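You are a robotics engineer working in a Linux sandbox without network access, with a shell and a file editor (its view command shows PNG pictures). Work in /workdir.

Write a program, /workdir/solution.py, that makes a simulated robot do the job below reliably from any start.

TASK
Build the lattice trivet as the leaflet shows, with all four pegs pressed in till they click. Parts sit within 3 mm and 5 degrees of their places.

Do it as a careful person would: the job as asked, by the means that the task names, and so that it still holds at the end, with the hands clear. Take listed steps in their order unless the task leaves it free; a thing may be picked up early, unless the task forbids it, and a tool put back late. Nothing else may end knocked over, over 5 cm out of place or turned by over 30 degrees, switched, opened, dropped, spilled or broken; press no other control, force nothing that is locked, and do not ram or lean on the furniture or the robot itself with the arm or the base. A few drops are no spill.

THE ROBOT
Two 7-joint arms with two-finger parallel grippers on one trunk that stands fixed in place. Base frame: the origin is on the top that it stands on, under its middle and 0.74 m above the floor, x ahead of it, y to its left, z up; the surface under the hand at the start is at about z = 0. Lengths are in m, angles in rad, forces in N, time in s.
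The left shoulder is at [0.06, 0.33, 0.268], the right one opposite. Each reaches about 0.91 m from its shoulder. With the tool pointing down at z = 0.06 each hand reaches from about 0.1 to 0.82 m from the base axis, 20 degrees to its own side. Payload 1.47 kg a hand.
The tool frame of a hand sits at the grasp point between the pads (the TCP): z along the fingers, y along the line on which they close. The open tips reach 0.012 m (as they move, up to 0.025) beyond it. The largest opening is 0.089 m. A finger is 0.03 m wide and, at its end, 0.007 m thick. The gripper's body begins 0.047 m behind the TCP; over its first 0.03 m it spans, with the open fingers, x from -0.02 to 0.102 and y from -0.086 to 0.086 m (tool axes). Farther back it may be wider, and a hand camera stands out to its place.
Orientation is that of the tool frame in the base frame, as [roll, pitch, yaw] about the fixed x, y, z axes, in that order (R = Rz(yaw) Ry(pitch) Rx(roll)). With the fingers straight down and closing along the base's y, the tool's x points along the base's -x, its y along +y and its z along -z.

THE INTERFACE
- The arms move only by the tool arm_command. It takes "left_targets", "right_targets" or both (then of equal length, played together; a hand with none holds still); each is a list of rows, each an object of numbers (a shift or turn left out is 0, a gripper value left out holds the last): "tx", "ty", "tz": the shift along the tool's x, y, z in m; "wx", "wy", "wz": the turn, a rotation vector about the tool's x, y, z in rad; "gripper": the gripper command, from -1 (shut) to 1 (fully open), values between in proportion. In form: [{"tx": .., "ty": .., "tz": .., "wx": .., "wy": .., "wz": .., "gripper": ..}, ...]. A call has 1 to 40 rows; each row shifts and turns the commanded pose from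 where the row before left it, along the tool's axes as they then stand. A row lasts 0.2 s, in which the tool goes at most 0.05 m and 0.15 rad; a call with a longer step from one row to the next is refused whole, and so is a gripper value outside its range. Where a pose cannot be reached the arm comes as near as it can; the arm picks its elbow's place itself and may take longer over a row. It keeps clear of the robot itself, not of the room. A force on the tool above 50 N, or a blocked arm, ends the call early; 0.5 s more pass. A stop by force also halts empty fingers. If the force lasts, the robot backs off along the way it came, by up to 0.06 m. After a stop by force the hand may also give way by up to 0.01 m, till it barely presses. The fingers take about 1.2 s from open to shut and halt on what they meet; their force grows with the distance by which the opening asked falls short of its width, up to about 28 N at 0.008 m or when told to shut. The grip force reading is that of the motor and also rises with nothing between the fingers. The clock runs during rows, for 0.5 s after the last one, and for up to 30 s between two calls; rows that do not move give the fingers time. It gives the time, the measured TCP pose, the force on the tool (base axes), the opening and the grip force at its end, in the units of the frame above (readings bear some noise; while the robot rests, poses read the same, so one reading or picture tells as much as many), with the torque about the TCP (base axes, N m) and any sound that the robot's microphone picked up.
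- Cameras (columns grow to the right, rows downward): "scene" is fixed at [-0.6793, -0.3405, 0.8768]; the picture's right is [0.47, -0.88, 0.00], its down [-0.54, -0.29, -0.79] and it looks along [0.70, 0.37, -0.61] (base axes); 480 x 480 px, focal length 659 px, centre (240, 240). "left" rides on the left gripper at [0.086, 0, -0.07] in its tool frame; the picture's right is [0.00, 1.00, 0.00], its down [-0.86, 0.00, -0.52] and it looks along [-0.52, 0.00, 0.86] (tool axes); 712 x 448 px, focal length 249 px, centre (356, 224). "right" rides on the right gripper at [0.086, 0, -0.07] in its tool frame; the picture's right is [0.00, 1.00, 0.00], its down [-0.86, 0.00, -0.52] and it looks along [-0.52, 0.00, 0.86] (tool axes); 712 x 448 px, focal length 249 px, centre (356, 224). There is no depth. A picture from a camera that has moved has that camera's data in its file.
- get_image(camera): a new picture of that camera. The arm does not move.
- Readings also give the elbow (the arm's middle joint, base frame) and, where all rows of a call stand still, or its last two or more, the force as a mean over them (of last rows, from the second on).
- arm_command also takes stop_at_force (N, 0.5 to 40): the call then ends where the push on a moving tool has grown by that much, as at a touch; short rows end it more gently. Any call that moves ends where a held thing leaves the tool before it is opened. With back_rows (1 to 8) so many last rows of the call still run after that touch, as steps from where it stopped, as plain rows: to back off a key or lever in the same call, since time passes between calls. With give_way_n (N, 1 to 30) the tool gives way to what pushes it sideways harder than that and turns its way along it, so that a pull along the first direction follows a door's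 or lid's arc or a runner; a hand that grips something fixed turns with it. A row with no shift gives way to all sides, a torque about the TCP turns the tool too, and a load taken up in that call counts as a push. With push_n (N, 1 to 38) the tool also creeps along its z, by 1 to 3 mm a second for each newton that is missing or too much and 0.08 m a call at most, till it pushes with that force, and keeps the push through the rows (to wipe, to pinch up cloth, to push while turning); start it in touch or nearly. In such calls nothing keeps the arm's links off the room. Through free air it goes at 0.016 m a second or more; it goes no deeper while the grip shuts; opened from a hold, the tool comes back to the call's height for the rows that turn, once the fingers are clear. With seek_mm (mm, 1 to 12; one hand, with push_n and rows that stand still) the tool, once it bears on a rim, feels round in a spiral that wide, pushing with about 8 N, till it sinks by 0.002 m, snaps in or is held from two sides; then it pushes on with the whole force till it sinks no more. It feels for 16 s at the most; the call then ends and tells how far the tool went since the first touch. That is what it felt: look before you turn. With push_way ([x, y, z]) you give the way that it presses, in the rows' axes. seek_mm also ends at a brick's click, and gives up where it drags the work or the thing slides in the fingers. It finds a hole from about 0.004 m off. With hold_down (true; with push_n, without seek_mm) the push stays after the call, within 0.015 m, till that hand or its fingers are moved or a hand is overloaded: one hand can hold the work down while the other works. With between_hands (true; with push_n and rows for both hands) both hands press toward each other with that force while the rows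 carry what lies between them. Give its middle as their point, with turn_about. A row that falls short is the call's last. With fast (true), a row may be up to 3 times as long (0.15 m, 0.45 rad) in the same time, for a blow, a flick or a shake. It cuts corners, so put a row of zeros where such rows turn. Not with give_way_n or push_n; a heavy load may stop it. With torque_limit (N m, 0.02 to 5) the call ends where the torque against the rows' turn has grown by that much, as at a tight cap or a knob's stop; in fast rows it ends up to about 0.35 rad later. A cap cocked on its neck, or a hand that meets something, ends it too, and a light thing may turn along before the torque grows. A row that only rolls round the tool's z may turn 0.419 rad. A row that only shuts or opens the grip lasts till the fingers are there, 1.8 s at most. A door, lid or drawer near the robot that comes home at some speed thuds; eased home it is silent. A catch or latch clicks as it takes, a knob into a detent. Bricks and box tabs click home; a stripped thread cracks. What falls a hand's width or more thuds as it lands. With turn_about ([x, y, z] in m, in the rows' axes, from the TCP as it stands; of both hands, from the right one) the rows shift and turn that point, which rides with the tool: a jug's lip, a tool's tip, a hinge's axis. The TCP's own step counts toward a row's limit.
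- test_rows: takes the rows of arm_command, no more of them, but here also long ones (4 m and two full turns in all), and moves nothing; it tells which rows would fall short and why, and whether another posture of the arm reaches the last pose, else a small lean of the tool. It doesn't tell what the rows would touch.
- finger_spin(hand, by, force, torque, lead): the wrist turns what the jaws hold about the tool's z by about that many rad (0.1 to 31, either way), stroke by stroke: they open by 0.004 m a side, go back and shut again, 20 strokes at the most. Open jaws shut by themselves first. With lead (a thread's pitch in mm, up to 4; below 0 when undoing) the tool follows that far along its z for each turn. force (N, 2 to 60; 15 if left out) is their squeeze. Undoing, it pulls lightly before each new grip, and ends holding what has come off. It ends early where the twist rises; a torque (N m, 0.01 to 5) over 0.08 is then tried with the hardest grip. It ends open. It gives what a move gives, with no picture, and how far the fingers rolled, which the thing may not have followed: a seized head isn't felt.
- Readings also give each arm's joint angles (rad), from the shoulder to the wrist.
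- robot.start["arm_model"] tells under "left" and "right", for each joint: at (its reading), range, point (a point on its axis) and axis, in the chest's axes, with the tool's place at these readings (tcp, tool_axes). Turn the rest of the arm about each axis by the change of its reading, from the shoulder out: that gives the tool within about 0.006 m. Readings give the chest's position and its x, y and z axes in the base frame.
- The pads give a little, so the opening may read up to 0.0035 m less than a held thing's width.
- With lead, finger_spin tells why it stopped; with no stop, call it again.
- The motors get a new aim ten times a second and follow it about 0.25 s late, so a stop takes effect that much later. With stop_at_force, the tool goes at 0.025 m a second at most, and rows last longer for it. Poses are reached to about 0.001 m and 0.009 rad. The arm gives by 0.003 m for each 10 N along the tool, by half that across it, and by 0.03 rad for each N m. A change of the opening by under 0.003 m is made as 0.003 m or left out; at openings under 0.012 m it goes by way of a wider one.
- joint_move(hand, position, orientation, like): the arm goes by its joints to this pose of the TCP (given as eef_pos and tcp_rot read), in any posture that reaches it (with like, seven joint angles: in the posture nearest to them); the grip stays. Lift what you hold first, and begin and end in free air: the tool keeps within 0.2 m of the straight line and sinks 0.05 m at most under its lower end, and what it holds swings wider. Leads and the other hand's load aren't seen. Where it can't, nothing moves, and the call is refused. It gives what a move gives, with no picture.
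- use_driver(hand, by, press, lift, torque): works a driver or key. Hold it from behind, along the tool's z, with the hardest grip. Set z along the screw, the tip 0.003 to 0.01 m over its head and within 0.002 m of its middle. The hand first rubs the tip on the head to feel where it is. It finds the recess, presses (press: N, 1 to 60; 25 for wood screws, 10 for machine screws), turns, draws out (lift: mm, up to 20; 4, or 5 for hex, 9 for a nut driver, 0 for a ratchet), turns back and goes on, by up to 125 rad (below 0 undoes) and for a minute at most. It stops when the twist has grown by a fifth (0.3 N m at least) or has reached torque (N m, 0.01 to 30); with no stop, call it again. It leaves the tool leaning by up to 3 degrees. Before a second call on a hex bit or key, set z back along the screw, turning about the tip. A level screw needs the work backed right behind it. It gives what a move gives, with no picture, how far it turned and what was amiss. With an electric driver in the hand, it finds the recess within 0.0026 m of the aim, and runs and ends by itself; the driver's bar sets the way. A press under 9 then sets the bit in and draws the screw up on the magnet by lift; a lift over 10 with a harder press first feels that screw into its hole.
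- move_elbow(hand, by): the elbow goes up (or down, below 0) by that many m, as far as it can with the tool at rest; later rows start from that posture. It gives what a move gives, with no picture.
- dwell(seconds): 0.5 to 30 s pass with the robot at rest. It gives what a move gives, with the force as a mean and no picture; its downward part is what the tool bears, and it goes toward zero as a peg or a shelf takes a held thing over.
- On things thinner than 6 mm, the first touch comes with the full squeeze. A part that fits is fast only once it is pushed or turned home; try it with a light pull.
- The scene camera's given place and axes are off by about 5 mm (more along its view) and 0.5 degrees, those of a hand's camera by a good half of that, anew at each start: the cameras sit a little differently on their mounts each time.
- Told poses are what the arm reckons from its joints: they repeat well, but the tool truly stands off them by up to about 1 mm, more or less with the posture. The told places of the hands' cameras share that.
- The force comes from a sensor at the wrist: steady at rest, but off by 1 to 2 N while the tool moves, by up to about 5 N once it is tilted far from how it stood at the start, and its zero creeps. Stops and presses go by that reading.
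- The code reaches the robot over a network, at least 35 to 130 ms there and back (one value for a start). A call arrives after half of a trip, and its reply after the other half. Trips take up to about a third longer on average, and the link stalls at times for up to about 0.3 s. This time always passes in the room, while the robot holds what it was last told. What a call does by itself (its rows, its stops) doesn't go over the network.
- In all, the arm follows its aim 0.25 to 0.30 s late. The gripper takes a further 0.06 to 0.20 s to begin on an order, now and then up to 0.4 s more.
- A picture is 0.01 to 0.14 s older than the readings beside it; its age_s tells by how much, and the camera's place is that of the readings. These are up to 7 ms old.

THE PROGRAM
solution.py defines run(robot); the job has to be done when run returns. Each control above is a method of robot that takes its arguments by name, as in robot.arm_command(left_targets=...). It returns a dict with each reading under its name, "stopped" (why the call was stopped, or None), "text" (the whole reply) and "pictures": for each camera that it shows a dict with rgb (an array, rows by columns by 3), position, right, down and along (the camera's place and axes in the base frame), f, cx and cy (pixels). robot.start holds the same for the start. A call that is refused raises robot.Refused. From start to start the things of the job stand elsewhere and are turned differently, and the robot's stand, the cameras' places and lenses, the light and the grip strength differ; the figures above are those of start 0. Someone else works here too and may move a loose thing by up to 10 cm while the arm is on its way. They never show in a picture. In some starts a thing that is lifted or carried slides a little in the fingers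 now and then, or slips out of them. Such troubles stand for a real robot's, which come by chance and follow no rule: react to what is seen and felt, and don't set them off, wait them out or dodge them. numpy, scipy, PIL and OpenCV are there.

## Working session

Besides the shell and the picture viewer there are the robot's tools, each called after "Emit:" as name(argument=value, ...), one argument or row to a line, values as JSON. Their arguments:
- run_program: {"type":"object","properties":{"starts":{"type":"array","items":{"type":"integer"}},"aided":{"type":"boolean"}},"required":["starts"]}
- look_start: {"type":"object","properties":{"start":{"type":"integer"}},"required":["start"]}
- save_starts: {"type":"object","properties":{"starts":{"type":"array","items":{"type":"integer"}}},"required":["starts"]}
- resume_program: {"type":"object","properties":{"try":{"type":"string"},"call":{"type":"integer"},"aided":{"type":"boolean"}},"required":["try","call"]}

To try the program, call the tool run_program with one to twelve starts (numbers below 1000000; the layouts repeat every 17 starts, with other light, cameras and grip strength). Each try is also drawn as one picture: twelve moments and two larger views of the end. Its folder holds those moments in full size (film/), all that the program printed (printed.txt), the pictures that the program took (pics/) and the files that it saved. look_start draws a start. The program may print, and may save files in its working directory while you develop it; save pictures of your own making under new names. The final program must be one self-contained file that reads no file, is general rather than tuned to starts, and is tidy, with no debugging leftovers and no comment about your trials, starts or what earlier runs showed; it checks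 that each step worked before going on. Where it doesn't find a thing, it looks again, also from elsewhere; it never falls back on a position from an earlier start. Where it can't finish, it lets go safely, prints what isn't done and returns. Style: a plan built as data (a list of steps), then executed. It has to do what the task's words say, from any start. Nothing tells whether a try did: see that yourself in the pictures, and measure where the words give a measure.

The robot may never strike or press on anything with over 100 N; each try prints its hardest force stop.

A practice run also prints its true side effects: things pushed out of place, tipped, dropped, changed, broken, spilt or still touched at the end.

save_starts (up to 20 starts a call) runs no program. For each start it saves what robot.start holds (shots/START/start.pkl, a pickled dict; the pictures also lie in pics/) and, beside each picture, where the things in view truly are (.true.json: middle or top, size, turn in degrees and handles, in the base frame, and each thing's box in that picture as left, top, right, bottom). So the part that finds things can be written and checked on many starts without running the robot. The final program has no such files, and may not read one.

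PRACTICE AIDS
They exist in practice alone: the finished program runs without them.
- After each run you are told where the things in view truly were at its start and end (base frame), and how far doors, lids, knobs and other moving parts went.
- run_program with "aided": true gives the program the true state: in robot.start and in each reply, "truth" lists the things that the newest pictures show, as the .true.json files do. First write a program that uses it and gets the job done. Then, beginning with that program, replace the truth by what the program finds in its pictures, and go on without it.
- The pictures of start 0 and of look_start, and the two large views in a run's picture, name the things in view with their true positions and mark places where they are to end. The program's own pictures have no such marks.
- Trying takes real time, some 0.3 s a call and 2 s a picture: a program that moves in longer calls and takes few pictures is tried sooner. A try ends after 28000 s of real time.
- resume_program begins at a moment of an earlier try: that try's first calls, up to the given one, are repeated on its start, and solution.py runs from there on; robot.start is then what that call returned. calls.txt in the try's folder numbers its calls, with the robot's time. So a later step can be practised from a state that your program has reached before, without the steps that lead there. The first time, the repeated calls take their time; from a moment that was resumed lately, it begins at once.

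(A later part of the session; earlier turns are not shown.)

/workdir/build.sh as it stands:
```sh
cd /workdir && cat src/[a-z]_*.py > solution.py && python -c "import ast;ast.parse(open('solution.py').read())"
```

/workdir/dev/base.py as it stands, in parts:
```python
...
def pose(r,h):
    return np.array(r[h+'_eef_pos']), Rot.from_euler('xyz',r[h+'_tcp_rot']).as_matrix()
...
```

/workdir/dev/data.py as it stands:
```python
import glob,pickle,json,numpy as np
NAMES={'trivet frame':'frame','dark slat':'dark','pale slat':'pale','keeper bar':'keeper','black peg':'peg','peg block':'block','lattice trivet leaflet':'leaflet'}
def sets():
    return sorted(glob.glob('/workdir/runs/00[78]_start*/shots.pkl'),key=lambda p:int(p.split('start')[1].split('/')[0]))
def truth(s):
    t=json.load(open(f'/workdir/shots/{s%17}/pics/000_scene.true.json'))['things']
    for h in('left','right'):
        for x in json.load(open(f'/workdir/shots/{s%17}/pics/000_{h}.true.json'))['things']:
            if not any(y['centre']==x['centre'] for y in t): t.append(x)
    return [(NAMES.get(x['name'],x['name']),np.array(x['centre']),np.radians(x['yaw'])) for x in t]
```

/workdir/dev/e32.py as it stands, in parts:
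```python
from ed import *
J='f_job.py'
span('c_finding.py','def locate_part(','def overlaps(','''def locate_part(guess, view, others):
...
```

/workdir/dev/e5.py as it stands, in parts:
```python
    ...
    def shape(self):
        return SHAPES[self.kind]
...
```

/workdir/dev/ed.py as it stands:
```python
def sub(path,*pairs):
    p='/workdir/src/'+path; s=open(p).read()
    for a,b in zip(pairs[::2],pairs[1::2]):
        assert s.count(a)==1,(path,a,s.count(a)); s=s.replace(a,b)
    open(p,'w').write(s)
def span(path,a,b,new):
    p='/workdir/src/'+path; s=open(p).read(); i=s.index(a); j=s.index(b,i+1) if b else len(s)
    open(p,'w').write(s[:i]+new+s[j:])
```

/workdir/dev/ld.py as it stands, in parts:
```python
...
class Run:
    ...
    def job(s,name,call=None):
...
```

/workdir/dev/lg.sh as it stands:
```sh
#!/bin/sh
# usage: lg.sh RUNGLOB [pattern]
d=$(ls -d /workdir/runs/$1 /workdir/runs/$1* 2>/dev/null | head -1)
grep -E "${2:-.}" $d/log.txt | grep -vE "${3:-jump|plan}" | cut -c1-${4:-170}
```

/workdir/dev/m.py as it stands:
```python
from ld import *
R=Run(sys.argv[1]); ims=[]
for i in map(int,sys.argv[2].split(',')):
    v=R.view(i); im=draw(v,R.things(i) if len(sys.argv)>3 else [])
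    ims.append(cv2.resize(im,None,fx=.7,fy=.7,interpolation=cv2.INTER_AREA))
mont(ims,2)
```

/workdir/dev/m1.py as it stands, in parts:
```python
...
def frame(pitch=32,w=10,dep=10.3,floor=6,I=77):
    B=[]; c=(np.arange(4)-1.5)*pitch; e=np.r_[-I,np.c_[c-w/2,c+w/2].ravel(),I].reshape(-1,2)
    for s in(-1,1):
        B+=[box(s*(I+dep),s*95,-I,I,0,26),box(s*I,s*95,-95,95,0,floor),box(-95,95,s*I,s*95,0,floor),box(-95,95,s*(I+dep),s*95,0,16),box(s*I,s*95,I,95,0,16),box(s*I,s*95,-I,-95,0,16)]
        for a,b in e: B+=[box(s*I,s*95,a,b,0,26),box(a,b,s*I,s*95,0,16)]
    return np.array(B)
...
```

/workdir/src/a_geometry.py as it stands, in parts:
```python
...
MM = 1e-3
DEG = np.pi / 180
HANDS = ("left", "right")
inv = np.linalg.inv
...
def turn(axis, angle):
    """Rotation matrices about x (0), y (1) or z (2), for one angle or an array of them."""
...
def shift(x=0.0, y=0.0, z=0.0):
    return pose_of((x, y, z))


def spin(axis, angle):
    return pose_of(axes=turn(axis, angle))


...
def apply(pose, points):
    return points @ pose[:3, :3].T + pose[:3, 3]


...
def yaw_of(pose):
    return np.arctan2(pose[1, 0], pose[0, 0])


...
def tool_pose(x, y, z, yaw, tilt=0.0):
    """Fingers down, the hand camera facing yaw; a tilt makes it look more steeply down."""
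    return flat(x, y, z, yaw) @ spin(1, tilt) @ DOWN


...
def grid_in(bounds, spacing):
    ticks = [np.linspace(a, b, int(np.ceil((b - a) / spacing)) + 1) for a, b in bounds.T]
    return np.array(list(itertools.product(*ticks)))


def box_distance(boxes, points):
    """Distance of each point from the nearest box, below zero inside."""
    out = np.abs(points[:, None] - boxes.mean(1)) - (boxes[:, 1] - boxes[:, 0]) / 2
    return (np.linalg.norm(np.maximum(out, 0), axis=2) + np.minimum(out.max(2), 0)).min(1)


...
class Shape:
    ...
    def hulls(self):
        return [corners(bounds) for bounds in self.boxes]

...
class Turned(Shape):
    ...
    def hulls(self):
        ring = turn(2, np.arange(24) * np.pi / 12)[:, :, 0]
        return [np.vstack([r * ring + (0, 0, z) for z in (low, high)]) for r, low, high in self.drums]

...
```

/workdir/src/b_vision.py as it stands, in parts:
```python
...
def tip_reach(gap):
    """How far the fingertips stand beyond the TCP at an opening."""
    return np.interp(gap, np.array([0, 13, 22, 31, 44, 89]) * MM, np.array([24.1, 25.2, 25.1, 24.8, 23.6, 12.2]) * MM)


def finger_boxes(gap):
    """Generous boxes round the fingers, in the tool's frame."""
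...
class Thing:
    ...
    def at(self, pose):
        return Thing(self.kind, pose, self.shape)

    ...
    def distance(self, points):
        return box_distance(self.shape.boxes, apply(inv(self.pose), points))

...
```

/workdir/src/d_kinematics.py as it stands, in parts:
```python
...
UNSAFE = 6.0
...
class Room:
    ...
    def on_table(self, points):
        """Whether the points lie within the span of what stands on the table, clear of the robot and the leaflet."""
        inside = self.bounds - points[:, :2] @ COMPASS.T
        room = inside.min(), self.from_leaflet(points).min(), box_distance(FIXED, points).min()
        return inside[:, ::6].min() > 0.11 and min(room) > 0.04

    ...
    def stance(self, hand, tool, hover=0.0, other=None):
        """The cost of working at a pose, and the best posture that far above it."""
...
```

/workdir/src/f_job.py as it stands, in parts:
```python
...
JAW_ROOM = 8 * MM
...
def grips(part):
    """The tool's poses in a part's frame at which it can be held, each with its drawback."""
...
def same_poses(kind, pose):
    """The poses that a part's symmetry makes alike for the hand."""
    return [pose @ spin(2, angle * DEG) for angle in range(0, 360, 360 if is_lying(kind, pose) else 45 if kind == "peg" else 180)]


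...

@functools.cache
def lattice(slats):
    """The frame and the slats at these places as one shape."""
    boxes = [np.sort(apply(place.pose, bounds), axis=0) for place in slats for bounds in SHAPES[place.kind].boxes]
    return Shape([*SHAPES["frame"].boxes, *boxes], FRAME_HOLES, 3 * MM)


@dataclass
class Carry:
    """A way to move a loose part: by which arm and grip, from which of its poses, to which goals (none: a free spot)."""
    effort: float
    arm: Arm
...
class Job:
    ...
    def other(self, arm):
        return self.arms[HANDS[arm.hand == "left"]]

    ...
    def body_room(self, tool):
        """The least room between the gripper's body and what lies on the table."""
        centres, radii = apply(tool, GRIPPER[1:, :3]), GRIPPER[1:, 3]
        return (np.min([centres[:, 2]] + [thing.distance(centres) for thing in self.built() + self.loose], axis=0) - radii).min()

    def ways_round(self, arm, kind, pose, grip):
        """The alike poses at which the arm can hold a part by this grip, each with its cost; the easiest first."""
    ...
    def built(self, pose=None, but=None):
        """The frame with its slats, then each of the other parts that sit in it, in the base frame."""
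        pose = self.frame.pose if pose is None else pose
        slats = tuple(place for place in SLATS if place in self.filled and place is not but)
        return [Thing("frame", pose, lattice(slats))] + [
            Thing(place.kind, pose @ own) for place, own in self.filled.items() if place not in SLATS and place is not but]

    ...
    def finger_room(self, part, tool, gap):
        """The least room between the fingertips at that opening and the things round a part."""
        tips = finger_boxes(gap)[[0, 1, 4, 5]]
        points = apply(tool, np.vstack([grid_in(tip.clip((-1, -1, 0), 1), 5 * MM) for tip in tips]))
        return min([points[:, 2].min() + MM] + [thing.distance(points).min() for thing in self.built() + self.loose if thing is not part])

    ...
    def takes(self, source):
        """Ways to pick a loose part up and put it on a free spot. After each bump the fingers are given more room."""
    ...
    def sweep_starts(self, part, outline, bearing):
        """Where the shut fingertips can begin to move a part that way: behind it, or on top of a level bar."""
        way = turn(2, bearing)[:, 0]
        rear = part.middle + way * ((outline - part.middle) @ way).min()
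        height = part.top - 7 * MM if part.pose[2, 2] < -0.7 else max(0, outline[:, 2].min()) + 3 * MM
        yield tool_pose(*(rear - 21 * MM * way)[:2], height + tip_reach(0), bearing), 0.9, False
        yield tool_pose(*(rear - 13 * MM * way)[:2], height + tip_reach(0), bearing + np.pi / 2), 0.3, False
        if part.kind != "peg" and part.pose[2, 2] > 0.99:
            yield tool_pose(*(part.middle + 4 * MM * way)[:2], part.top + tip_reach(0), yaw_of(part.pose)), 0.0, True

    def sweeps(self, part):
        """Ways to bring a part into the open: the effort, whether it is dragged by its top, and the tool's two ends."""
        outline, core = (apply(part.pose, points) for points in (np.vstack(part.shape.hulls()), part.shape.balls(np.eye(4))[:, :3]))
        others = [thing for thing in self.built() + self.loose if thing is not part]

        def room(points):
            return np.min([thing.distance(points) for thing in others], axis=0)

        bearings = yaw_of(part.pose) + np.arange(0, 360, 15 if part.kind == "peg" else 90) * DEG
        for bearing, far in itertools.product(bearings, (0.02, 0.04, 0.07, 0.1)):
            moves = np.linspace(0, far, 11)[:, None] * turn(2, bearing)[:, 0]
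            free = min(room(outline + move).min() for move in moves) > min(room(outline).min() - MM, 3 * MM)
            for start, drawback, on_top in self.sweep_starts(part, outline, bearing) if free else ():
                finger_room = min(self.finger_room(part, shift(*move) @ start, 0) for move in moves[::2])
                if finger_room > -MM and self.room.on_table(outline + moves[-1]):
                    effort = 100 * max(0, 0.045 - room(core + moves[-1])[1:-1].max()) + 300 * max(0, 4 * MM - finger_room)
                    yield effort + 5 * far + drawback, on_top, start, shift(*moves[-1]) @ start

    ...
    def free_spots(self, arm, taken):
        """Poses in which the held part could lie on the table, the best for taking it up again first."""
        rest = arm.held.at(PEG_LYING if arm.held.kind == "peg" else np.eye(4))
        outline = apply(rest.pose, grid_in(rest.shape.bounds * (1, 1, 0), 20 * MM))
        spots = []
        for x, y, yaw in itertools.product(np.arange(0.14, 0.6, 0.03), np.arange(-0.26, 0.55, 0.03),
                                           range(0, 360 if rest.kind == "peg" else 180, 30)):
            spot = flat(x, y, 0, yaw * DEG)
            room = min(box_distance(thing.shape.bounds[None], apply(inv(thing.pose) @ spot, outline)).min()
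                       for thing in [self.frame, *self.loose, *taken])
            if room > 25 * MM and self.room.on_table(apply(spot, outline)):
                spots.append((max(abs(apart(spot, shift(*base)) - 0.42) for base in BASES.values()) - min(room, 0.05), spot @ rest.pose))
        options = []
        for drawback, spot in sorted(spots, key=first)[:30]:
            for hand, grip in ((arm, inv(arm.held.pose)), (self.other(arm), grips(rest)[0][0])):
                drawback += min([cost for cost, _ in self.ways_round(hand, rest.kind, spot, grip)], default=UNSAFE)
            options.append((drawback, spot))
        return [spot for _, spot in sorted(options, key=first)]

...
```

```bash
cd /workdir/dev; cat > x11.py <<'E'
from ld import *
R=Run('045'); job=R.job('clear up1'); k=[p for p in job.loose if p.astray][0]
P=inv(job.frame.pose)@k.pose
print(P[:3,3]*1e3,P[:3,2], (inv(job.frame.pose)@np.r_[k.middle,1])*1e3, [(t.kind,(t.middle*1e3).round()) for t in job.loose])
for g,_ in grips(k):
    print(round(np.arcsin(g[0,2])/DEG), round(job.finger_room(k,k.pose@g,k.shape.size[1]+.004)*1e3,1), [[round(float(job.room.stance(h,a@g,job.headway)[0]),1) for a in same_poses('peg',k.pose)] for h in HANDS], round(job.body_room(k.pose@g)*1e3))
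S=sorted(job.sweeps(k),key=first); print(len(S))
for e,t,a,b in S[:12]:
    print(t,round(float(e),1),(a[:3,3]*1e3).round(),(b[:3,3]*1e3).round(),[[round(float(max(job.room.stance(h,x@spin(2,an),job.headway)[0] for x in (a,b))),1) for an in (0,np.pi)] for h in HANDS])
print(UNSAFE)
E
python x11.py 2>&1 | head -40; cd ..; sh dev/lg.sh 045 '.' 'zzzz' 170 | tail -30
```

```text
[-99.49 -35.53   7.71] [-0.16  0.99 -0.02] [-101.85  -20.73    7.38 1000.  ] [('peg', array([236.,  -7.,   9.])), ('block', array([356., -76.,  10.])), ('peg', array([339., -95.,  20.]))]
25 -8.7 [[10.3], [11.3]] -10
35 -8.6 [[9.3], [9.7]] 0
45 -8.6 [[4.3], [2.9]] 9
80 -8.7 [[0.1], [0.1]] 23
80 -8.2 [[0.1], [0.1]] 25
80 -8.7 [[0.1], [0.1]] 21
0
6.0
[66|895] STEP recover4
[66|897] jump left [0.4  0.42 0.36] [-0.24 -0.68 -0.06  2.35  0.06  1.17 -0.3 ] 0.0111
[67|900] jump left [0.4  0.31 0.36] [ 0.07 -0.73  0.    2.38 -0.02  1.18  0.08] 0.004796
[68|903] jump left [0.32 0.12 0.36] [ 0.68 -0.75  0.02  2.39 -0.04  1.19  0.19] 0.003197
[69|906] jump left [0.29 0.46 0.36] [-0.49 -0.7  -0.02  2.26 -0.01  1.58 -1.2 ] 0.005389
[69|907] jump right [ 0.33 -0.13  0.36] [ 0.61 -0.65  0.1   2.3  -0.11  1.29  0.72] 0.01241
[70|910] jump right [ 0.33 -0.02  0.36] [ 0.83 -0.36  0.12  2.07 -0.18  1.27  0.98] 0.0142
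[71|913] jump right [ 0.21 -0.04  0.36] [ 1.07 -0.51  0.02  2.14  0.01  1.51  0.04] 0.01365
[72|915] refind 0.8155 [-0.19 -1.6  -1.56 -2.55 -0.55 -4.23]
[72|916] jump right [0.27 0.09 0.18] [ 1.16  0.05 -0.06  2.12  0.    0.97  1.39] 0.06779
[73|919] jump right [0.27 0.09 0.18] [ 1.1   0.05  0.    2.12 -0.    0.97  0.  ] 0.072
[74|922] jump right [0.27 0.09 0.18] [ 1.04  0.05  0.06  2.12 -0.    0.97 -1.39] 0.07521
[75|924] refind 0.8293 [-0.53  1.08  0.48 -2.63 -2.98 -1.46]
[75|924] in place lay dark slat 1 0.7847 [ 0.07 -0.01  0.02 -0.13 -0.01 -3.24]
[75|924] in place lay dark slat 2 0.8227 [-0.12  0.1   0.02 -0.04  0.03 -0.4 ]
[75|924] in place lay dark slat 3 0.8017 [-0.14 -0.01  0.01 -0.2   0.   -2.33]
[75|924] in place lay dark slat 4 0.7435 [-0.05 -0.03  0.02 -0.13 -0.03 -1.87]
[75|924] in place lay pale slat 1 0.8704 [ 0.62 -0.15 -0.   -0.    0.02 -0.14]
[75|924] in place lay pale slat 2 0.6314 [-0.75 -0.1   0.01 -0.05 -0.05  2.53]
[75|924] in place lay pale slat 3 0.8248 [ 0.74 -0.02  0.   -0.1   0.05  2.08]
[75|924] in place lay pale slat 4 0.7773 [ 0.28  0.09 -0.03 -0.11  0.    2.06]
[75|924] in place lay keeper 1 0.6934 [ 0.36 -0.07  0.01  0.02  0.04  3.35]
[75|924] in place lay keeper 2 0.819 [ 6.66  0.37 -0.02 -0.   -0.    5.9 ]
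[75|924] in place press in peg 1 0.9412 [-1.04  0.15  6.01 -0.   -0.   -0.  ]
[75|924] in place press in peg 2 1 [-0.23  2.11 10.49 -0.01 -0.    0.  ]
[75|924] found True {} ['peg']
[75|924] STEP clear up4
[75|924] plan []
[75|924] TROUBLE no hand can carry the part
[75|925] jump right [ 0.32 -0.26  0.36] [ 0.29 -0.7  -0.02  2.26 -0.01  1.58 -1.2 ] 0.009249
```

```bash
cd /workdir/dev; python - <<'E'
from ed import *
sub('f_job.py',
'''        yield tool_pose(*(rear - 21 * MM * way)[:2], height + tip_reach(0), bearing), 0.9, False
''','''        for aside in (0, -4, 4):
            yield tool_pose(*(rear - 21 * MM * way)[:2], height + tip_reach(0), bearing) @ shift(y=aside * MM), 0.9 + abs(aside) / 10, False
''',
'''        bearings = yaw_of(part.pose) + np.arange(0, 360, 15 if part.kind == "peg" else 90) * DEG
        for bearing, far in itertools.product(bearings, (0.02, 0.04, 0.07, 0.1)):''',
'''        guide, spacing = (self.frame, 15) if part.kind == "peg" else (part, 90)
        for bearing, far in itertools.product(yaw_of(guide.pose) + np.arange(0, 360, spacing) * DEG, (0.02, 0.04, 0.07, 0.1, 0.13)):''')
E
time python x11.py 2>&1 | head -40
```

```text
[-99.49 -35.53   7.71] [-0.16  0.99 -0.02] [-101.85  -20.73    7.38 1000.  ] [('peg', array([236.,  -7.,   9.])), ('block', array([356., -76.,  10.])), ('peg', array([339., -95.,  20.]))]
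25 -8.7 [[10.3], [11.3]] -10
35 -8.6 [[9.3], [9.7]] 0
45 -8.6 [[4.3], [2.9]] 9
80 -8.7 [[0.1], [0.1]] 23
80 -8.2 [[0.1], [0.1]] 25
80 -8.7 [[0.1], [0.1]] 21
0
6.0
real	0m9.196s
user	0m8.547s
sys	0m0.813s
```

```bash
cd /workdir/dev; cat >> x11.py <<'E'
part=k; self=job
outline = apply(part.pose, np.vstack(part.shape.hulls()))
others = [thing for thing in self.built() + self.loose if thing is not part]
room=lambda p: np.min([thing.distance(p) for thing in others], axis=0)
print(room(outline).min(), [(t.kind, round(t.distance(outline).min()*1e3,1)) for t in others])
for a in (75,90,105,255,270,285):
  bearing=yaw_of(job.frame.pose)+a*DEG
  for far in (0.04,.1):
    moves = np.linspace(0, far, 11)[:, None] * turn(2, bearing)[:, 0]
    print(a,far,round(min(room(outline + move).min() for move in moves)*1e3,1),[round(min(self.finger_room(part, shift(*move) @ start, 0) for move in moves[::2])*1e3,1) for start,_,_ in self.sweep_starts(part, outline, bearing)], self.room.on_table(outline + moves[-1]))
print(finger_boxes(0)*1e3, tip_reach(0))
E
time python x11.py 2>&1 | tail -42; grep -n "def on_table" -A8 ../src/d_kinematics.py;  grep -n "def finger_boxes" -B8 -A14 ../src/*.py
```

```text
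45 -8.6 [[4.3], [2.9]] 9
80 -8.7 [[0.1], [0.1]] 23
80 -8.2 [[0.1], [0.1]] 25
80 -8.7 [[0.1], [0.1]] 21
0
6.0
0.0001343358396611663 [('frame', np.float64(0.1)), ('keeper', np.float64(44.3)), ('keeper', np.float64(83.3)), ('peg', np.float64(52.1)), ('peg', np.float64(185.8)), ('block', np.float64(105.4)), ('peg', np.float64(116.9))]
75 0.04 -8.6 [np.float64(-8.5), np.float64(-8.8), np.float64(-4.6), np.float64(-9.0)] True
75 0.1 -9.0 [np.float64(-8.9), np.float64(-8.8), np.float64(-8.7), np.float64(-9.0)] True
90 0.04 0.1 [np.float64(-7.1), np.float64(-7.1), np.float64(-3.1), np.float64(-8.9)] True
90 0.1 0.1 [np.float64(-7.1), np.float64(-7.1), np.float64(-3.1), np.float64(-8.9)] True
105 0.04 0.1 [np.float64(-8.4), np.float64(-8.5), np.float64(-8.3), np.float64(-8.6)] True
105 0.1 0.1 [np.float64(-8.4), np.float64(-8.5), np.float64(-8.3), np.float64(-8.4)] True
255 0.04 0.1 [np.float64(-9.0), np.float64(-8.9), np.float64(-9.0), np.float64(-8.6)] True
255 0.1 0.1 [np.float64(-8.8), np.float64(-8.4), np.float64(-8.9), np.float64(-8.6)] True
270 0.04 0.1 [np.float64(-7.1), np.float64(-3.1), np.float64(-7.1), np.float64(-8.9)] True
270 0.1 0.1 [np.float64(-7.1), np.float64(-3.2), np.float64(-7.1), np.float64(-8.9)] True
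285 0.04 -7.6 [np.float64(-7.5), np.float64(-6.6), np.float64(-8.1), np.float64(-8.2)] True
285 0.1 -9.0 [np.float64(-8.3), np.float64(-8.0), np.float64(-8.7), np.float64(-8.3)] True
[[[-16.  -10.  -50. ]
  [ 16.    1.   25.6]]

 [[-10.  -14.  -50. ]
  [ 10.   -2.   16.1]]

 [[-17.  -22.  -50. ]
  [ 17.   -2.   -5.9]]

 [[-18.  -45.  -50. ]
  [ 18.   -5.  -30.9]]

 [[-16.   -1.  -50. ]
  [ 16.   10.   25.6]]

 [[-10.    2.  -50. ]
  [ 10.   14.   16.1]]

 [[-17.    2.  -50. ]
  [ 17.   22.   -5.9]]

 [[-18.    5.  -50. ]
  [ 18.   45.  -30.9]]] 0.024100000000000003
98:    def on_table(self, points):
99-        """Whether the points lie within the span of what stands on the table, clear of the robot and the leaflet."""
100-        inside = self.bounds - points[:, :2] @ COMPASS.T
101-        room = inside.min(), self.from_leaflet(points).min(), box_distance(FIXED, points).min()
102-        return inside[:, ::6].min() > 0.11 and min(room) > 0.04
103-
104-    def clearance(self, hand, joints, riding=GRIPPER, other=None, floor=-1.0):
105-        """The least room round the arm in each posture; the other arm is given by its balls."""
106-        centres, radii = balls(hand, joints, riding)
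../src/b_vision.py-2-
../src/b_vision.py-3-# ---------------------------------------------------------------- pictures
../src/b_vision.py-4-
../src/b_vision.py-5-def tip_reach(gap):
../src/b_vision.py-6-    """How far the fingertips stand beyond the TCP at an opening."""
../src/b_vision.py-7-    return np.interp(gap, np.array([0, 13, 22, 31, 44, 89]) * MM, np.array([24.1, 25.2, 25.1, 24.8, 23.6, 12.2]) * MM)
../src/b_vision.py-8-
../src/b_vision.py-9-
../src/b_vision.py:10:def finger_boxes(gap):
../src/b_vision.py-11-    """Generous boxes round the fingers, in the tool's frame."""
../src/b_vision.py-12-    half, tip = gap / 2 / MM, tip_reach(gap) / MM
../src/b_vision.py-13-    return np.array([box(-wide, wide, s * (half + inner), s * (half + outer), top, low)
../src/b_vision.py-14-                     for s in (-1, 1) for wide, inner, outer, top, low in
../src/b_vision.py-15-                     ((16, -1, 10, -50, tip + 1.5), (10, 2, 14, -50, tip - 8), (17, 2, 22, -50, tip - 30),
../src/b_vision.py-16-                      (18, 5, 45, -50, tip - 55))])
../src/b_vision.py-17-
../src/b_vision.py-18-
../src/b_vision.py-19-BASES = {"left": np.array([0.06, 0.33]), "right": np.array([0.06, -0.33])}
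../src/b_vision.py-20-STAND = np.array([box(-50, 50, -25, 25, 0, 45), box(-25, 25, -50, 50, 0, 45), box(-40, 40, -40, 40, 0, 65),
../src/b_vision.py-21-                  box(-30, 30, -30, 30, 0, 110), box(-90, 80, -24, 24, 88, 115), box(-90, 30, -36, 36, 88, 115),
../src/b_vision.py-22-                  box(-60, 20, -22, 22, 110, 300), box(-130, -10, -22, 22, 300, 700)])
../src/b_vision.py-23-COLUMNS = np.array([box(15, 105, y - 45, y + 45, 0, 270) for y in (-330, 330)])
../src/b_vision.py-24-
real	0m11.883s
user	0m10.974s
sys	0m1.059s
```

```bash
cd /workdir/dev; python - <<'E'
from ed import *
sub('f_job.py','for aside in (0, -4, 4):','for aside in (0, -7, 7):')
E
head -12 x11.py > x12.py; time python x12.py 2>&1 | tail -14 | cut -c1-150; cd ..; sh build.sh; sh dev/res.sh 045 "clear up1"; cat dev/res.sh; ls runs | tail -3
```

```text
45 -8.6 [[4.3], [2.9]] 9
80 -8.7 [[0.1], [0.1]] 23
80 -8.2 [[0.1], [0.1]] 25
80 -8.7 [[0.1], [0.1]] 21
8
False 6.0 [262. -31.  28.] [151.  38.  28.] [[0.5, 0.5], [0.5, 0.5]]
False 6.7 [202.   6.  28.] [219.  -5.  28.] [[0.2, 0.0], [0.2, 0.0]]
False 6.7 [262. -31.  28.] [245. -21.  28.] [[0.0, 0.0], [0.0, 0.0]]
False 6.8 [202.   6.  28.] [236. -16.  28.] [[0.2, 0.0], [0.2, 0.0]]
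False 6.8 [262. -31.  28.] [228. -10.  28.] [[0.0, 0.0], [0.0, 0.0]]
False 6.9 [202.   6.  28.] [262. -31.  28.] [[0.2, 0.0], [0.2, 0.0]]
False 6.9 [262. -31.  28.] [202.   6.  28.] [[0.0, 0.2], [0.0, 0.2]]
False 7.1 [262. -31.  28.] [177.  22.  28.] [[0.2, 0.6], [0.0, 0.5]]
6.0
045_start42 834
#!/bin/sh
# usage: res.sh RUN "step name" [chaos] -> builds solution.py resuming at that step, prints the call number
cd /workdir; d=$(ls -d /workdir/runs/$1 /workdir/runs/$1* 2>/dev/null | head -1); sh build.sh
python - "$d" "$2" "${3:-None}" "${4:-}" <<'PY'
import sys,pickle
d,n,c,stop=sys.argv[1:]; s=open('solution.py').read().replace("CHAOS = None",f"CHAOS = {c}").replace("STOP = None",f"STOP = {stop!r}")
if n!='-':
    s=s.replace("RESUME = None",f"RESUME = ({d+'/states.pkl'!r}, {n!r})"); print(d.split('/')[-1], pickle.load(open(d+'/states.pkl','rb'))[n]['call'])
open('solution.py','w').write(s)
PY
043_start42
044_start42
045_start42
real	0m10.845s
user	0m10.003s
sys	0m1.008s
```

Emit:
resume_program(
  try="045_start42",
  call=834,
  aided=true,
)

```text
start 42: the program ran to its end; ended at 1919 s after 514 calls; force stops 0; side effects: none; picture: runs/046_start42/film.png
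truly, at the start (base frame, m): trivet frame middle [0.27, 0.091, 0.013], turned -122.0 degrees; dark slat middle [0.331, 0.252, 0.01], turned -32.0 degrees; pale slat middle [0.175, -0.018, 0.01], turned -46.0 degrees; dark slat middle [0.405, 0.274, 0.01], turned -48.0 degrees; pale slat middle [0.148, -0.049, 0.01], turned -45.0 degrees; dark slat middle [0.495, 0.253, 0.01], turned -44.0 degrees; pale slat middle [0.115, -0.09, 0.01], turned -44.0 degrees; dark slat middle [0.537, 0.261, 0.01], turned -42.0 degrees; pale slat middle [0.101, -0.161, 0.01], turned -39.0 degrees; keeper bar middle [0.636, 0.249, 0.005], turned -32.0 degrees; keeper bar middle [0.064, -0.218, 0.005], turned -47.0 degrees; black peg middle [0.406, -0.021, 0.019], turned -132.0 degrees; black peg middle [0.372, -0.058, 0.019], turned -132.0 degrees; black peg middle [0.339, -0.095, 0.019], turned -132.0 degrees; black peg middle [0.305, -0.132, 0.019], turned -132.0 degrees; lattice trivet leaflet middle [0.521, -0.15, 0.133], turned -135.0 degrees
truly, at the end (base frame, m): trivet frame middle [0.275, 0.092, 0.013], turned -122.0 degrees; dark slat middle [0.316, 0.067, 0.016], turned -122.0 degrees; pale slat middle [0.25, 0.052, 0.016], turned -32.0 degrees; dark slat middle [0.289, 0.084, 0.016], turned -122.0 degrees; pale slat middle [0.267, 0.079, 0.016], turned -32.0 degrees; dark slat middle [0.262, 0.1, 0.016], turned -122.0 degrees; pale slat middle [0.284, 0.106, 0.016], turned -32.0 degrees; dark slat middle [0.235, 0.117, 0.016], turned -122.0 degrees; pale slat middle [0.301, 0.133, 0.016], turned 148.0 degrees; keeper bar middle [0.349, 0.047, 0.021], turned -122.0 degrees; keeper bar middle [0.203, 0.138, 0.021], turned -122.0 degrees; black peg middle [0.394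, 0.12, 0.021], turned -122.0 degrees; black peg middle [0.304, -0.026, 0.021], turned -122.0 degrees; black peg middle [0.247, 0.21, 0.021], turned 103.0 degrees; black peg middle [0.157, 0.064, 0.021], turned 13.0 degrees; lattice trivet leaflet middle [0.521, -0.15, 0.133], turned -135.0 degrees
clear up: the part had to be pushed free
clear up: the fingers met something beside the part
clear up: the fingers met something beside the part
clear up: the part had to be pushed free
real 1237 views 86 MB 382 cpu 248
```

```bash
cd /workdir; sh dev/lg.sh 046 '.' 'jump|in place|frame |press ' 170 | head -70
```

```text
[0|835] STEP clear up0
[0|835] plan []
[0|847] sweep 6.478 False [261.59 -31.38  28.29] [151.34  37.51  28.29] [261.8 -31.2  42.3] [ 0.1 -0.5  0.2]
[0|847] TROUBLE the part had to be pushed free
[0|847] STEP recover0
[6|870] refind 0.8118 [ 0.17 -0.92 -1.36 -1.   -0.25 -5.51]
[9|879] refind 0.7916 [-0.12  0.96  1.39  1.4  -0.13  6.5 ]
[12|888]    stray [0.56 0.79 0.84] 4.495 0 [154.05  13.46  10.97] 78.72 53.62
[12|888]    stray [0.81 0.82 0.91] 1.666 0 [153.43  13.95   9.99] 93.13 -115.7
[12|888]    stray [0.81 0.82 0.89] 1.651 0 [153.45  13.95  10.03] 93.37 -115.5
[12|888]    stray [0.66 0.77 0.89] 0.8604 0 [156.11  13.4   13.28] 113.9 -97.22
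[12|888]    stray [0.7  0.77 0.97] 2.236 0 [153.2   13.86   9.79] 89.53 62.15
[12|888]    stray [0.79 0.82 0.94] 1.886 0 [153.45  13.94  10.05] 92.43 -116.2
[12|888]    stray [0.78 0.85 0.97] 2.105 0 [153.31  13.94   9.86] 90.65 -117.3
[12|888]    stray [0.79 0.82 0.94] 1.852 0 [153.39  13.94   9.98] 92.27 -116.4
[12|888]    stray [0.77 0.83 0.96] 2.112 0 [153.25  13.97   9.75] 90.18 -117.6
[12|888]    stray [0.77 0.82 0.96] 1.948 0 [153.34  13.96   9.9 ] 91.5 -116.9
[12|888] hunt peg 0.8911 0 [153.31  13.94   9.86] 90.65 T[ 2. -0. -1.] tilt 90
[15|897]    stray [0.77 0.86 0.88] 1.42 0 [153.57  13.83   9.14] 90.52 -117.7
[15|897]    stray [0.77 0.85 0.89] 1.407 0 [153.57  13.83   9.13] 90.54 -117.6
[15|897]    stray [0.36 0.72 0.77] 0.09501 0 [155.02  13.45  11.93] 110.4 -106.8
[15|897]    stray [0.75 0.83 0.9 ] 1.486 0 [153.54  13.82   9.08] 89.91 62.19
[15|897]    stray [0.83 0.86 0.87] 1.357 0 [153.58  13.83   9.15] 90.83 -117.6
[15|897]    stray [0.73 0.84 0.91] 1.477 0 [153.51  13.81   9.01] 89.26 62
[15|897]    stray [0.34 0.49 0.59] -2.124 0 [154.71  15.19   5.76] 67.49 64.95
[15|897]    stray [0.7  0.76 0.91] 1.677 0 [153.37  13.73   8.85] 85.41 60.36
[15|897]    stray [0.42 0.47 0.52] -4.128 0 [154.42  14.92   5.3 ] 58.8 61.83
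[15|897]    stray [0.17 0.71 0.73] 4.847 0 [154.27  12.12  11.83] 72.14 52.46
[15|897] hunt peg 0.8647 0 [153.58  13.83   9.15] 90.83 T[ 1.  0. -1.] tilt 90
[15|897] found True {} ['peg']
[15|897] STEP clear up1
[15|897] plan [(2.5, 'r', -22, 45, True), (3.4, 'l', -22, 45, True), (4.9, 'l', -23, 80, True), (4.9, 'l', -21, 80, True)]
[16|908] see peg 0.7419 [-0.31 -0.25 -0.36  4.48  1.98  0.  ] 9.682
[16|917] met [  1.31  -0.11 -14.56   3.05   5.09   3.29] [-1.2 -4.7  6.3]
[16|917] TROUBLE the fingers met something beside the part
[16|917] STEP recover1
[22|942] refind 0.8169 [ 0.27 -1.72 -1.4  -2.17 -0.38 -5.11]
[25|951] refind 0.7922 [-0.1   1.78  1.35  2.55 -0.03  5.36]
[28|960]    stray [0.75 0.76 0.94] 1.318 0 [153.41  14.03   9.1 ] 90.79 -117.4
[28|960]    stray [0.74 0.75 0.94] 1.37 0 [153.41  14.04   9.11] 90.6 -117.4
[28|960]    stray [0.79 0.8  0.89] 0.9397 0 [153.46  14.09   9.17] 92.72 -117.1
[28|960]    stray [0.75 0.78 0.92] 1.195 0 [153.42  14.03   9.13] 91.44 -117.3
[28|960]    stray [0.41 0.75 0.79] 0.1653 0 [154.77  13.86  12.59] 113.9 -108.8
[28|960]    stray [0.81 0.83 0.88] 0.8002 0 [153.48  14.12   9.16] 93.26 -117
[28|960]    stray [0.75 0.77 0.94] 1.381 0 [153.41  14.03   9.13] 90.64 -117.4
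[28|960]    stray [0.4  0.71 0.78] 0.2016 0 [154.96  14.03  12.86] 115.4 -108.2
[28|960]    stray [0.67 0.69 0.92] 1.543 0 [153.34  13.92   9.02] 88.62 62.31
[28|960]    stray [0.65 0.7  0.94] 1.664 0 [153.26  13.77   9.04] 87.53 62.11
[28|960] hunt peg 0.8493 0 [153.48  14.12   9.16] 93.26 T[ 1. -0. -1.] tilt 90
[31|969]    stray [0.76 0.88 0.9 ] 1.411 0 [153.53  14.01   9.12] 90.47 -117.6
[31|969]    stray [0.76 0.86 0.9 ] 1.428 0 [153.53  14.01   9.12] 90.4 -117.6
[31|969]    stray [0.39 0.75 0.78] -0.1942 0 [155.35  13.84  12.34] 114.7 -104.1
[31|969]    stray [0.76 0.86 0.91] 1.455 0 [153.53  14.02   9.12] 90.26 -117.7
[31|969]    stray [0.86 0.87 0.89] 1.353 0 [153.56  14.05   9.14] 90.82 -117.5
[31|969]    stray [0.77 0.84 0.88] 1.485 0 [153.49  14.01   9.04] 89.44 62.08
[31|969]    stray [0.82 0.87 0.9 ] 1.368 0 [153.55  14.05   9.13] 90.71 -117.6
[31|969]    stray [0.74 0.83 0.91] 1.504 0 [153.46  13.97   9.02] 89.07 61.98
[31|969]    stray [0.39 0.46 0.62] -1.726 0 [154.44  14.93   5.73] 69.75 64.6
[31|969]    stray [0.17 0.68 0.71] 4.6 0 [154.12  12.5   11.54] 72.38 52.89
[31|969] hunt peg 0.8761 0 [153.55  14.05   9.13] 90.71 T[ 1.  0. -1.] tilt 90
[31|969] found True {} ['peg']
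[31|969] STEP clear up2
[31|969] plan [(3.9, 'l', -22, 45, True), (4.5, 'r', -22, 45, True), (4.9, 'l', -23, 80, True), (5.4, 'l', -21, 80, True)]
[31|970] no way left 1.563 [0.16 0.03 0.03]
[31|970] cannot left
[32|981] see peg 0.5806 [-0.38 -0.63 -0.33  3.16  2.96  0.  ] 9.706
[32|990] met [  0.21   0.62 -14.29   6.75  -1.72   3.68] [-0.6 -1.8  1.5]
[32|990] TROUBLE the fingers met something beside the part
[32|990] STEP recover2
[38|1015] refind 0.8026 [ 2.23 -2.95 -1.42 -2.53  0.99 -7.46]
```

```bash
cd /workdir; sh dev/lg.sh 046 '.' 'jump|in place|frame |press |stray' 170 | sed -n 30,62p; grep -n "" runs/046*/calls.txt | sed -n 843,848p | cut -c1-220;  grep -n "" runs/046*/calls.txt | sed -n 911,919p | cut -c1-260; ls runs/046*/ runs/046*/film; cd dev; python m.py 046 15 31
```

```text
[38|1015] refind 0.8026 [ 2.23 -2.95 -1.42 -2.53  0.99 -7.46]
[41|1024] refind 0.8008 [ 0.08  2.12  1.6   2.56 -2.67  3.24]
[44|1033] hunt peg 0.8673 0 [153.65  13.93   9.22] 93.86 T[ 1.  0. -1.] tilt 90
[47|1042] hunt peg 0.8733 0 [153.62  13.88   9.67] 91.32 T[ 2.  0. -1.] tilt 90
[47|1042] found True {} ['peg']
[47|1042] STEP clear up3
[47|1042] plan [(3.6, 'l', -22, 45, True), (4.9, 'l', -23, 80, True), (5.5, 'l', -21, 80, True), (5.5, 'r', -23, 80, True)]
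[47|1043] no way left 1.585 [0.16 0.03 0.03]
[47|1043] cannot left
[48|1049] see peg 0.88 [-0.25  0.01  0.28 -1.61 -5.62  0.02] 10.25
[48|1054] grip 14.8 [-0.06 -0.23 -0.   -0.88 -3.03  1.79]
[49|1057] held (0.77, 61) [ 0.55 -0.16 -0.2   0.3   0.29 -0.  ] 14.8 T[ 2. -1. -1.] tilt 90
[50|1062] held (0.8, 61) [-0.09 -0.04  0.01  0.47 -0.54  0.  ] 14.8 T[ 2.  0. -0.] tilt 76
[50|1065] put away [-2.46 -0.23  0.73  1.27 -1.87  0.51] [-0.6 -0.5  1.1]
[50|1067] plan []
[50|1075] sweep 2.553 False [284.45 -50.26  27.1 ] [188.9  -20.75  27.1 ] [188.7 -20.5  28. ] [-0.7 -0.5  0.7]
[50|1075] TROUBLE the part had to be pushed free
[50|1075] STEP recover3
[56|1098] refind 0.8095 [ 1.55 -2.24 -1.74 -1.84  2.36  7.26]
[59|1107] refind 0.8118 [-0.58  1.44  0.52 -2.37 -6.02 -2.6 ]
[62|1116] hunt peg 0.8533 0 [175.19 -29.     8.87] 94.23 T[1. 0. 0.] tilt 90
[65|1125] hunt peg 0.8543 0 [175.08 -29.39   7.97] 89.62 T[-0. -0.  0.] tilt 90
[65|1125] found True {} ['peg']
[65|1125] STEP clear up4
[65|1125] plan [(4.8, 'r', -23, 80, True), (5.2, 'l', -23, 80, True), (5.4, 'r', -21, 80, True), (5.9, 'l', -21, 80, True)]
[66|1131] see peg 0.7604 [-0.29  0.16  0.06 -1.89 -4.94  0.01] 8.156
[66|1136] grip 14.4 [ 0.15 -0.34 -0.02 -2.21 -0.94  3.72]
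[67|1139] held (0.85, 60) [-0.08 -0.21 -0.1   0.43  0.41 -0.  ] 14.4 T[ 1. -0.  1.] tilt 90
[68|1145] held (0.85, 60) [-0.11  0.   -0.07  0.37  0.43 -0.  ] 14.4 T[0. 0. 0.] tilt 77
[68|1148] put away [-0.82 -0.42  0.25  4.   -1.87  0.46] [ 0.5 -0.2  1.1]
[68|1150] plan [(1.2, 'l', -18, 25, True), (1.5, 'l', -21, 35, True), (2.6, 'l', -22, 45, True), (3.5, 'r', -21, 35, True)]
[69|1160] see peg 0.8229 [ 0.07 -0.64  1.27 -1.99 -0.1   0.  ] 2.823
[69|1165] grip 14.4 [-0.09  0.46 -0.5   0.71  1.53 -2.36]
843:843 1081.7 s test_rows
844:844 1083.0 s arm_command
845:845 1083.8 s arm_command
846:846 1085.0 s dwell
847:847 1087.6 s arm_command
848:848 1089.5 s arm_command
911:911 1217.7 s dwell
912:912 1218.5 s arm_command
913:913 1219.7 s dwell
914:914 1220.6 s arm_command
915:915 1221.7 s dwell
916:916 1222.8 s arm_command
917:917 1223.8 s arm_command
918:918 1225.9 s arm_command
919:919 1227.8 s arm_command
runs/046_start42/:
calls.txt
film
film.png
fits.pkl
log.txt
pics
printed.txt
solution.py
states.pkl
views2.pkl

runs/046_start42/film:
00_636s.png
01_705s.png
02_800s.png
03_889s.png
04_986s.png
05_1108s.png
06_1167s.png
07_1301s.png
08_1445s.png
09_1617s.png
10_1795s.png
11_1919s.png
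```

View /workdir/dev/z.png

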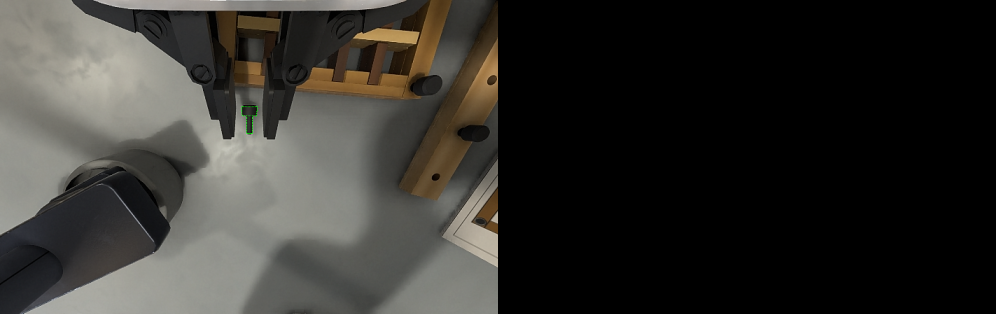

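```bash
cd /workdir/dev; python - <<'E'
from ed import *
sub('f_job.py',
'''        """The least room between the fingertips at that opening and the things round a part."""
        tips = finger_boxes(gap)[[0, 1, 4, 5]]
        points = apply(tool, np.vstack([grid_in(tip.clip((-1, -1, 0), 1), 5 * MM) for tip in tips]))
''','''        """The least room between the fingers at that opening and the things round a part."""
        points = apply(tool, finger_points(gap))
        points = points[points[:, 2] < max(self.headway, points[:, 2].min() + MM)]
''')
sub('b_vision.py','''

BASES = {''','''

@functools.cache
def finger_points(gap):
    """Points all over the outside of the fingers, in the tool's frame."""
    boxes = finger_boxes(gap)
    points = np.vstack([grid_in(bounds, 5 * MM) for bounds in boxes])
    return points[box_distance(boxes, points) > -0.5 * MM]


BASES = {''')
E
cat > x13.py <<'E'
from ld import *
R=Run('046'); job=R.job('clear up1'); k=[p for p in job.loose if p.astray][0]
print(len(finger_points(0.02)))
def show(k):
  for g,_ in grips(k):
    print(round(np.arcsin(g[0,2])/DEG), round(job.finger_room(k,k.pose@g,k.shape.size[1]+.004)*1e3,1), [[round(float(job.room.stance(h,a@g,job.headway)[0]),1) for a in same_poses('peg',k.pose)] for h in HANDS], round(job.body_room(k.pose@g)*1e3))
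show(k)
job.loose.remove(k); arm=job.arms['left']; arm.held=k.at(inv(grips(k)[3][0]))
S=job.free_spots(arm,())
for s in S[:4]:
    print(s[:3,3]*1e3, s[:3,2]); t=k.at(s); job.loose.append(t); show(t); print(len(list(job.takes(t)))); job.loose.remove(t)
E
time python x13.py 2>&1 | head -50; grep -n "class Thing" -A50 ../src/b_vision.py | head -70
```

```text
1368
25 -8.0 [[1.2], [0.1]] -9
35 -7.1 [[1.5], [0.1]] 1
45 -2.9 [[1.6], [0.1]] 9
80 2.1 [[0.6], [0.6]] 23
80 4.0 [[0.6], [0.7]] 27
80 -4.9 [[0.5], [0.4]] 21
[200.  -20.    2.6] [0.   0.97 0.22]
25 -7.3 [[3.3], [0.0]] 3
35 -5.5 [[2.9], [0.0]] 11
45 -4.4 [[2.5], [0.0]] 18
80 -4.1 [[0.0], [0.0]] 23
80 0.9 [[0.0], [0.0]] 24
80 -7.5 [[0.0], [0.0]] 24
2
[260.  -50.    2.6] [0.84 0.49 0.22]
25 -8.5 [[0.3], [0.0]] 4
35 -9.0 [[0.3], [0.0]] 6
45 -8.9 [[0.3], [0.0]] 7
80 -8.7 [[0.0], [0.0]] 16
80 -5.0 [[0.0], [0.0]] 22
80 -8.3 [[0.0], [0.0]] 13
0
[170.  -20.    2.6] [0.49 0.84 0.22]
25 -3.2 [[0.8], [0.1]] 3
35 1.4 [[1.0], [0.1]] 11
45 1.7 [[1.1], [0.2]] 17
80 3.3 [[0.0], [0.3]] 32
80 2.8 [[0.0], [0.3]] 37
80 2.0 [[0.0], [0.2]] 28
10
[200.  -20.    2.6] [0.49 0.84 0.22]
25 -7.4 [[0.7], [0.2]] 4
35 -5.9 [[0.9], [0.2]] 12
45 -2.7 [[0.9], [0.2]] 17
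80 -3.6 [[0.0], [0.5]] 25
80 2.8 [[0.0], [0.7]] 29
80 -7.3 [[0.0], [0.3]] 24
2
35:class Thing:
36-    kind: str
37-    pose: np.ndarray
38-    shape: Shape = None
39-
40-    def __post_init__(self):
41-        self.shape = self.shape or SHAPES[self.kind]
42-
43-    def at(self, pose):
44-        return Thing(self.kind, pose, self.shape)
45-
46-    @property
47-    def middle(self):
48-        return apply(self.pose, self.shape.bounds.mean(0))
49-
50-    @property
51-    def top(self):
52-        return apply(self.pose, corners(self.shape.bounds))[:, 2].max()
53-
54-    @property
55-    def astray(self):
56-        """Whether a loose part lies otherwise than it came: rolled over, tilted or on top of something."""
57-        height, play = (PEG_IN_BLOCK, 2.3 * MM) if self.kind == "peg" else (0, 4.5 * MM)
58-        return self.shape.roll > 0 or self.pose[2, 2] < np.cos(3 * DEG) or abs(self.pose[2, 3] - height) > play
59-
60-    def distance(self, points):
61-        return box_distance(self.shape.boxes, apply(inv(self.pose), points))
62-
63-    def rolled(self, quarters):
64-        """The same bar, described with another of its long faces as its underside."""
65-        shape = ROLLED[self.kind][(self.shape.roll + quarters) % len(ROLLED[self.kind])]
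66-        move = shift(z=self.shape.size[2] / 2) @ spin(0, -quarters * np.pi / 2) @ shift(z=-shape.size[2] / 2)
67-        return Thing(self.kind, self.pose @ move, shape)
68-
69-    def alike(self, pose):
70-        """The same part as it lies, described by a pose that may be turned end for end."""
71-        mirrored = self.shape.roll % 2 and pose[:3, 0] @ self.pose[:3, 0] < 0
72-        return (self.rolled(2) if mirrored else self).at(pose)
73-
74-    def righted(self):
75-        """The same part, described with its y axis as level as can be; a bar's z axis points up, a peg's x axis down."""
76-        if self.kind == "peg":
77-            return self.at(self.pose @ spin(2, np.arctan2(-self.pose[2, 1], -self.pose[2, 0])))
78-        return max(map(self.rolled, range(4)), key=lambda bar: bar.pose[2, 2])
79-
80-
81-class View:
82-    """A hand camera's picture, prepared for measuring."""
83-
84-    def __init__(self, picture, hand, tool, gap, mount):
85-        self.rgb = picture["rgb"]
real	0m3.332s
user	0m3.297s
sys	0m0.140s
```

```bash
cd /workdir/dev; python - <<'E'
from ed import *
sub('f_job.py',
'''        outline = apply(rest.pose, grid_in(rest.shape.bounds * (1, 1, 0), 20 * MM))
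''','''        outline = np.unique(apply(rest.pose, grid_in(rest.shape.bounds, 20 * MM)) * (1, 1, 0), axis=0)
''',
'''            for hand, grip in ((arm, inv(arm.held.pose)), (self.other(arm), grips(rest)[0][0])):
                drawback += min([cost for cost, _ in self.ways_round(hand, rest.kind, spot, grip)], default=UNSAFE)
''','''            for hand, grip in ((arm, inv(arm.held.pose)), (self.other(arm), grips(rest)[0][0])):
                drawback += min([cost for cost, _ in self.ways_round(hand, rest.kind, spot, grip)], default=UNSAFE)
                drawback += 300 * max(0, 2 * MM - self.finger_room(None, spot @ grip, rest.shape.size[1] + JAW_ROOM))
''')
E
time python x13.py 2>&1 | tail -33
```

```text
80 -4.9 [[0.5], [0.4]] 21
[200.  -20.    2.6] [ 0.49 -0.84  0.22]
25 1.3 [[0.1], [1.0]] 24
35 1.4 [[0.1], [1.5]] 24
45 1.7 [[0.2], [1.0]] 26
80 3.3 [[0.1], [0.1]] 27
80 2.8 [[0.1], [0.2]] 25
80 3.8 [[0.1], [0.1]] 30
12
[170.  -20.    2.6] [ 0.84 -0.49  0.22]
25 1.3 [[0.1], [0.4]] 10
35 1.4 [[0.0], [0.5]] 17
45 1.7 [[0.0], [0.4]] 23
80 3.3 [[1.4], [1.4]] 28
80 2.8 [[4.3], [4.4]] 28
80 3.8 [[0.8], [0.8]] 29
12
[170.  -20.    2.6] [ 0.49 -0.84  0.22]
25 1.3 [[0.1], [1.7]] 31
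35 1.4 [[0.1], [1.8]] 39
45 1.7 [[0.1], [1.1]] 41
80 3.3 [[0.2], [0.1]] 35
80 2.8 [[0.2], [0.2]] 32
80 3.8 [[0.0], [0.0]] 38
12
[260.  -50.    2.6] [-0.   -0.97  0.22]
25 1.3 [[0.0], [1.9]] 12
35 1.4 [[0.0], [1.9]] 20
45 1.7 [[0.0], [1.7]] 28
80 3.3 [[0.0], [0.5]] 21
80 2.8 [[0.0], [0.0]] 15
80 3.8 [[0.0], [0.0]] 29
12
real	0m3.797s
user	0m3.734s
sys	0m0.197s
```

```bash
cd /workdir; sh build.sh; cp -r src old/src8; grep -c . solution.py; grep -n "^CHAOS\|^RESUME\|^STOP" solution.py
```

```text
1952
2217:RESUME = None
2231:STOP = None
2252:CHAOS = None
```

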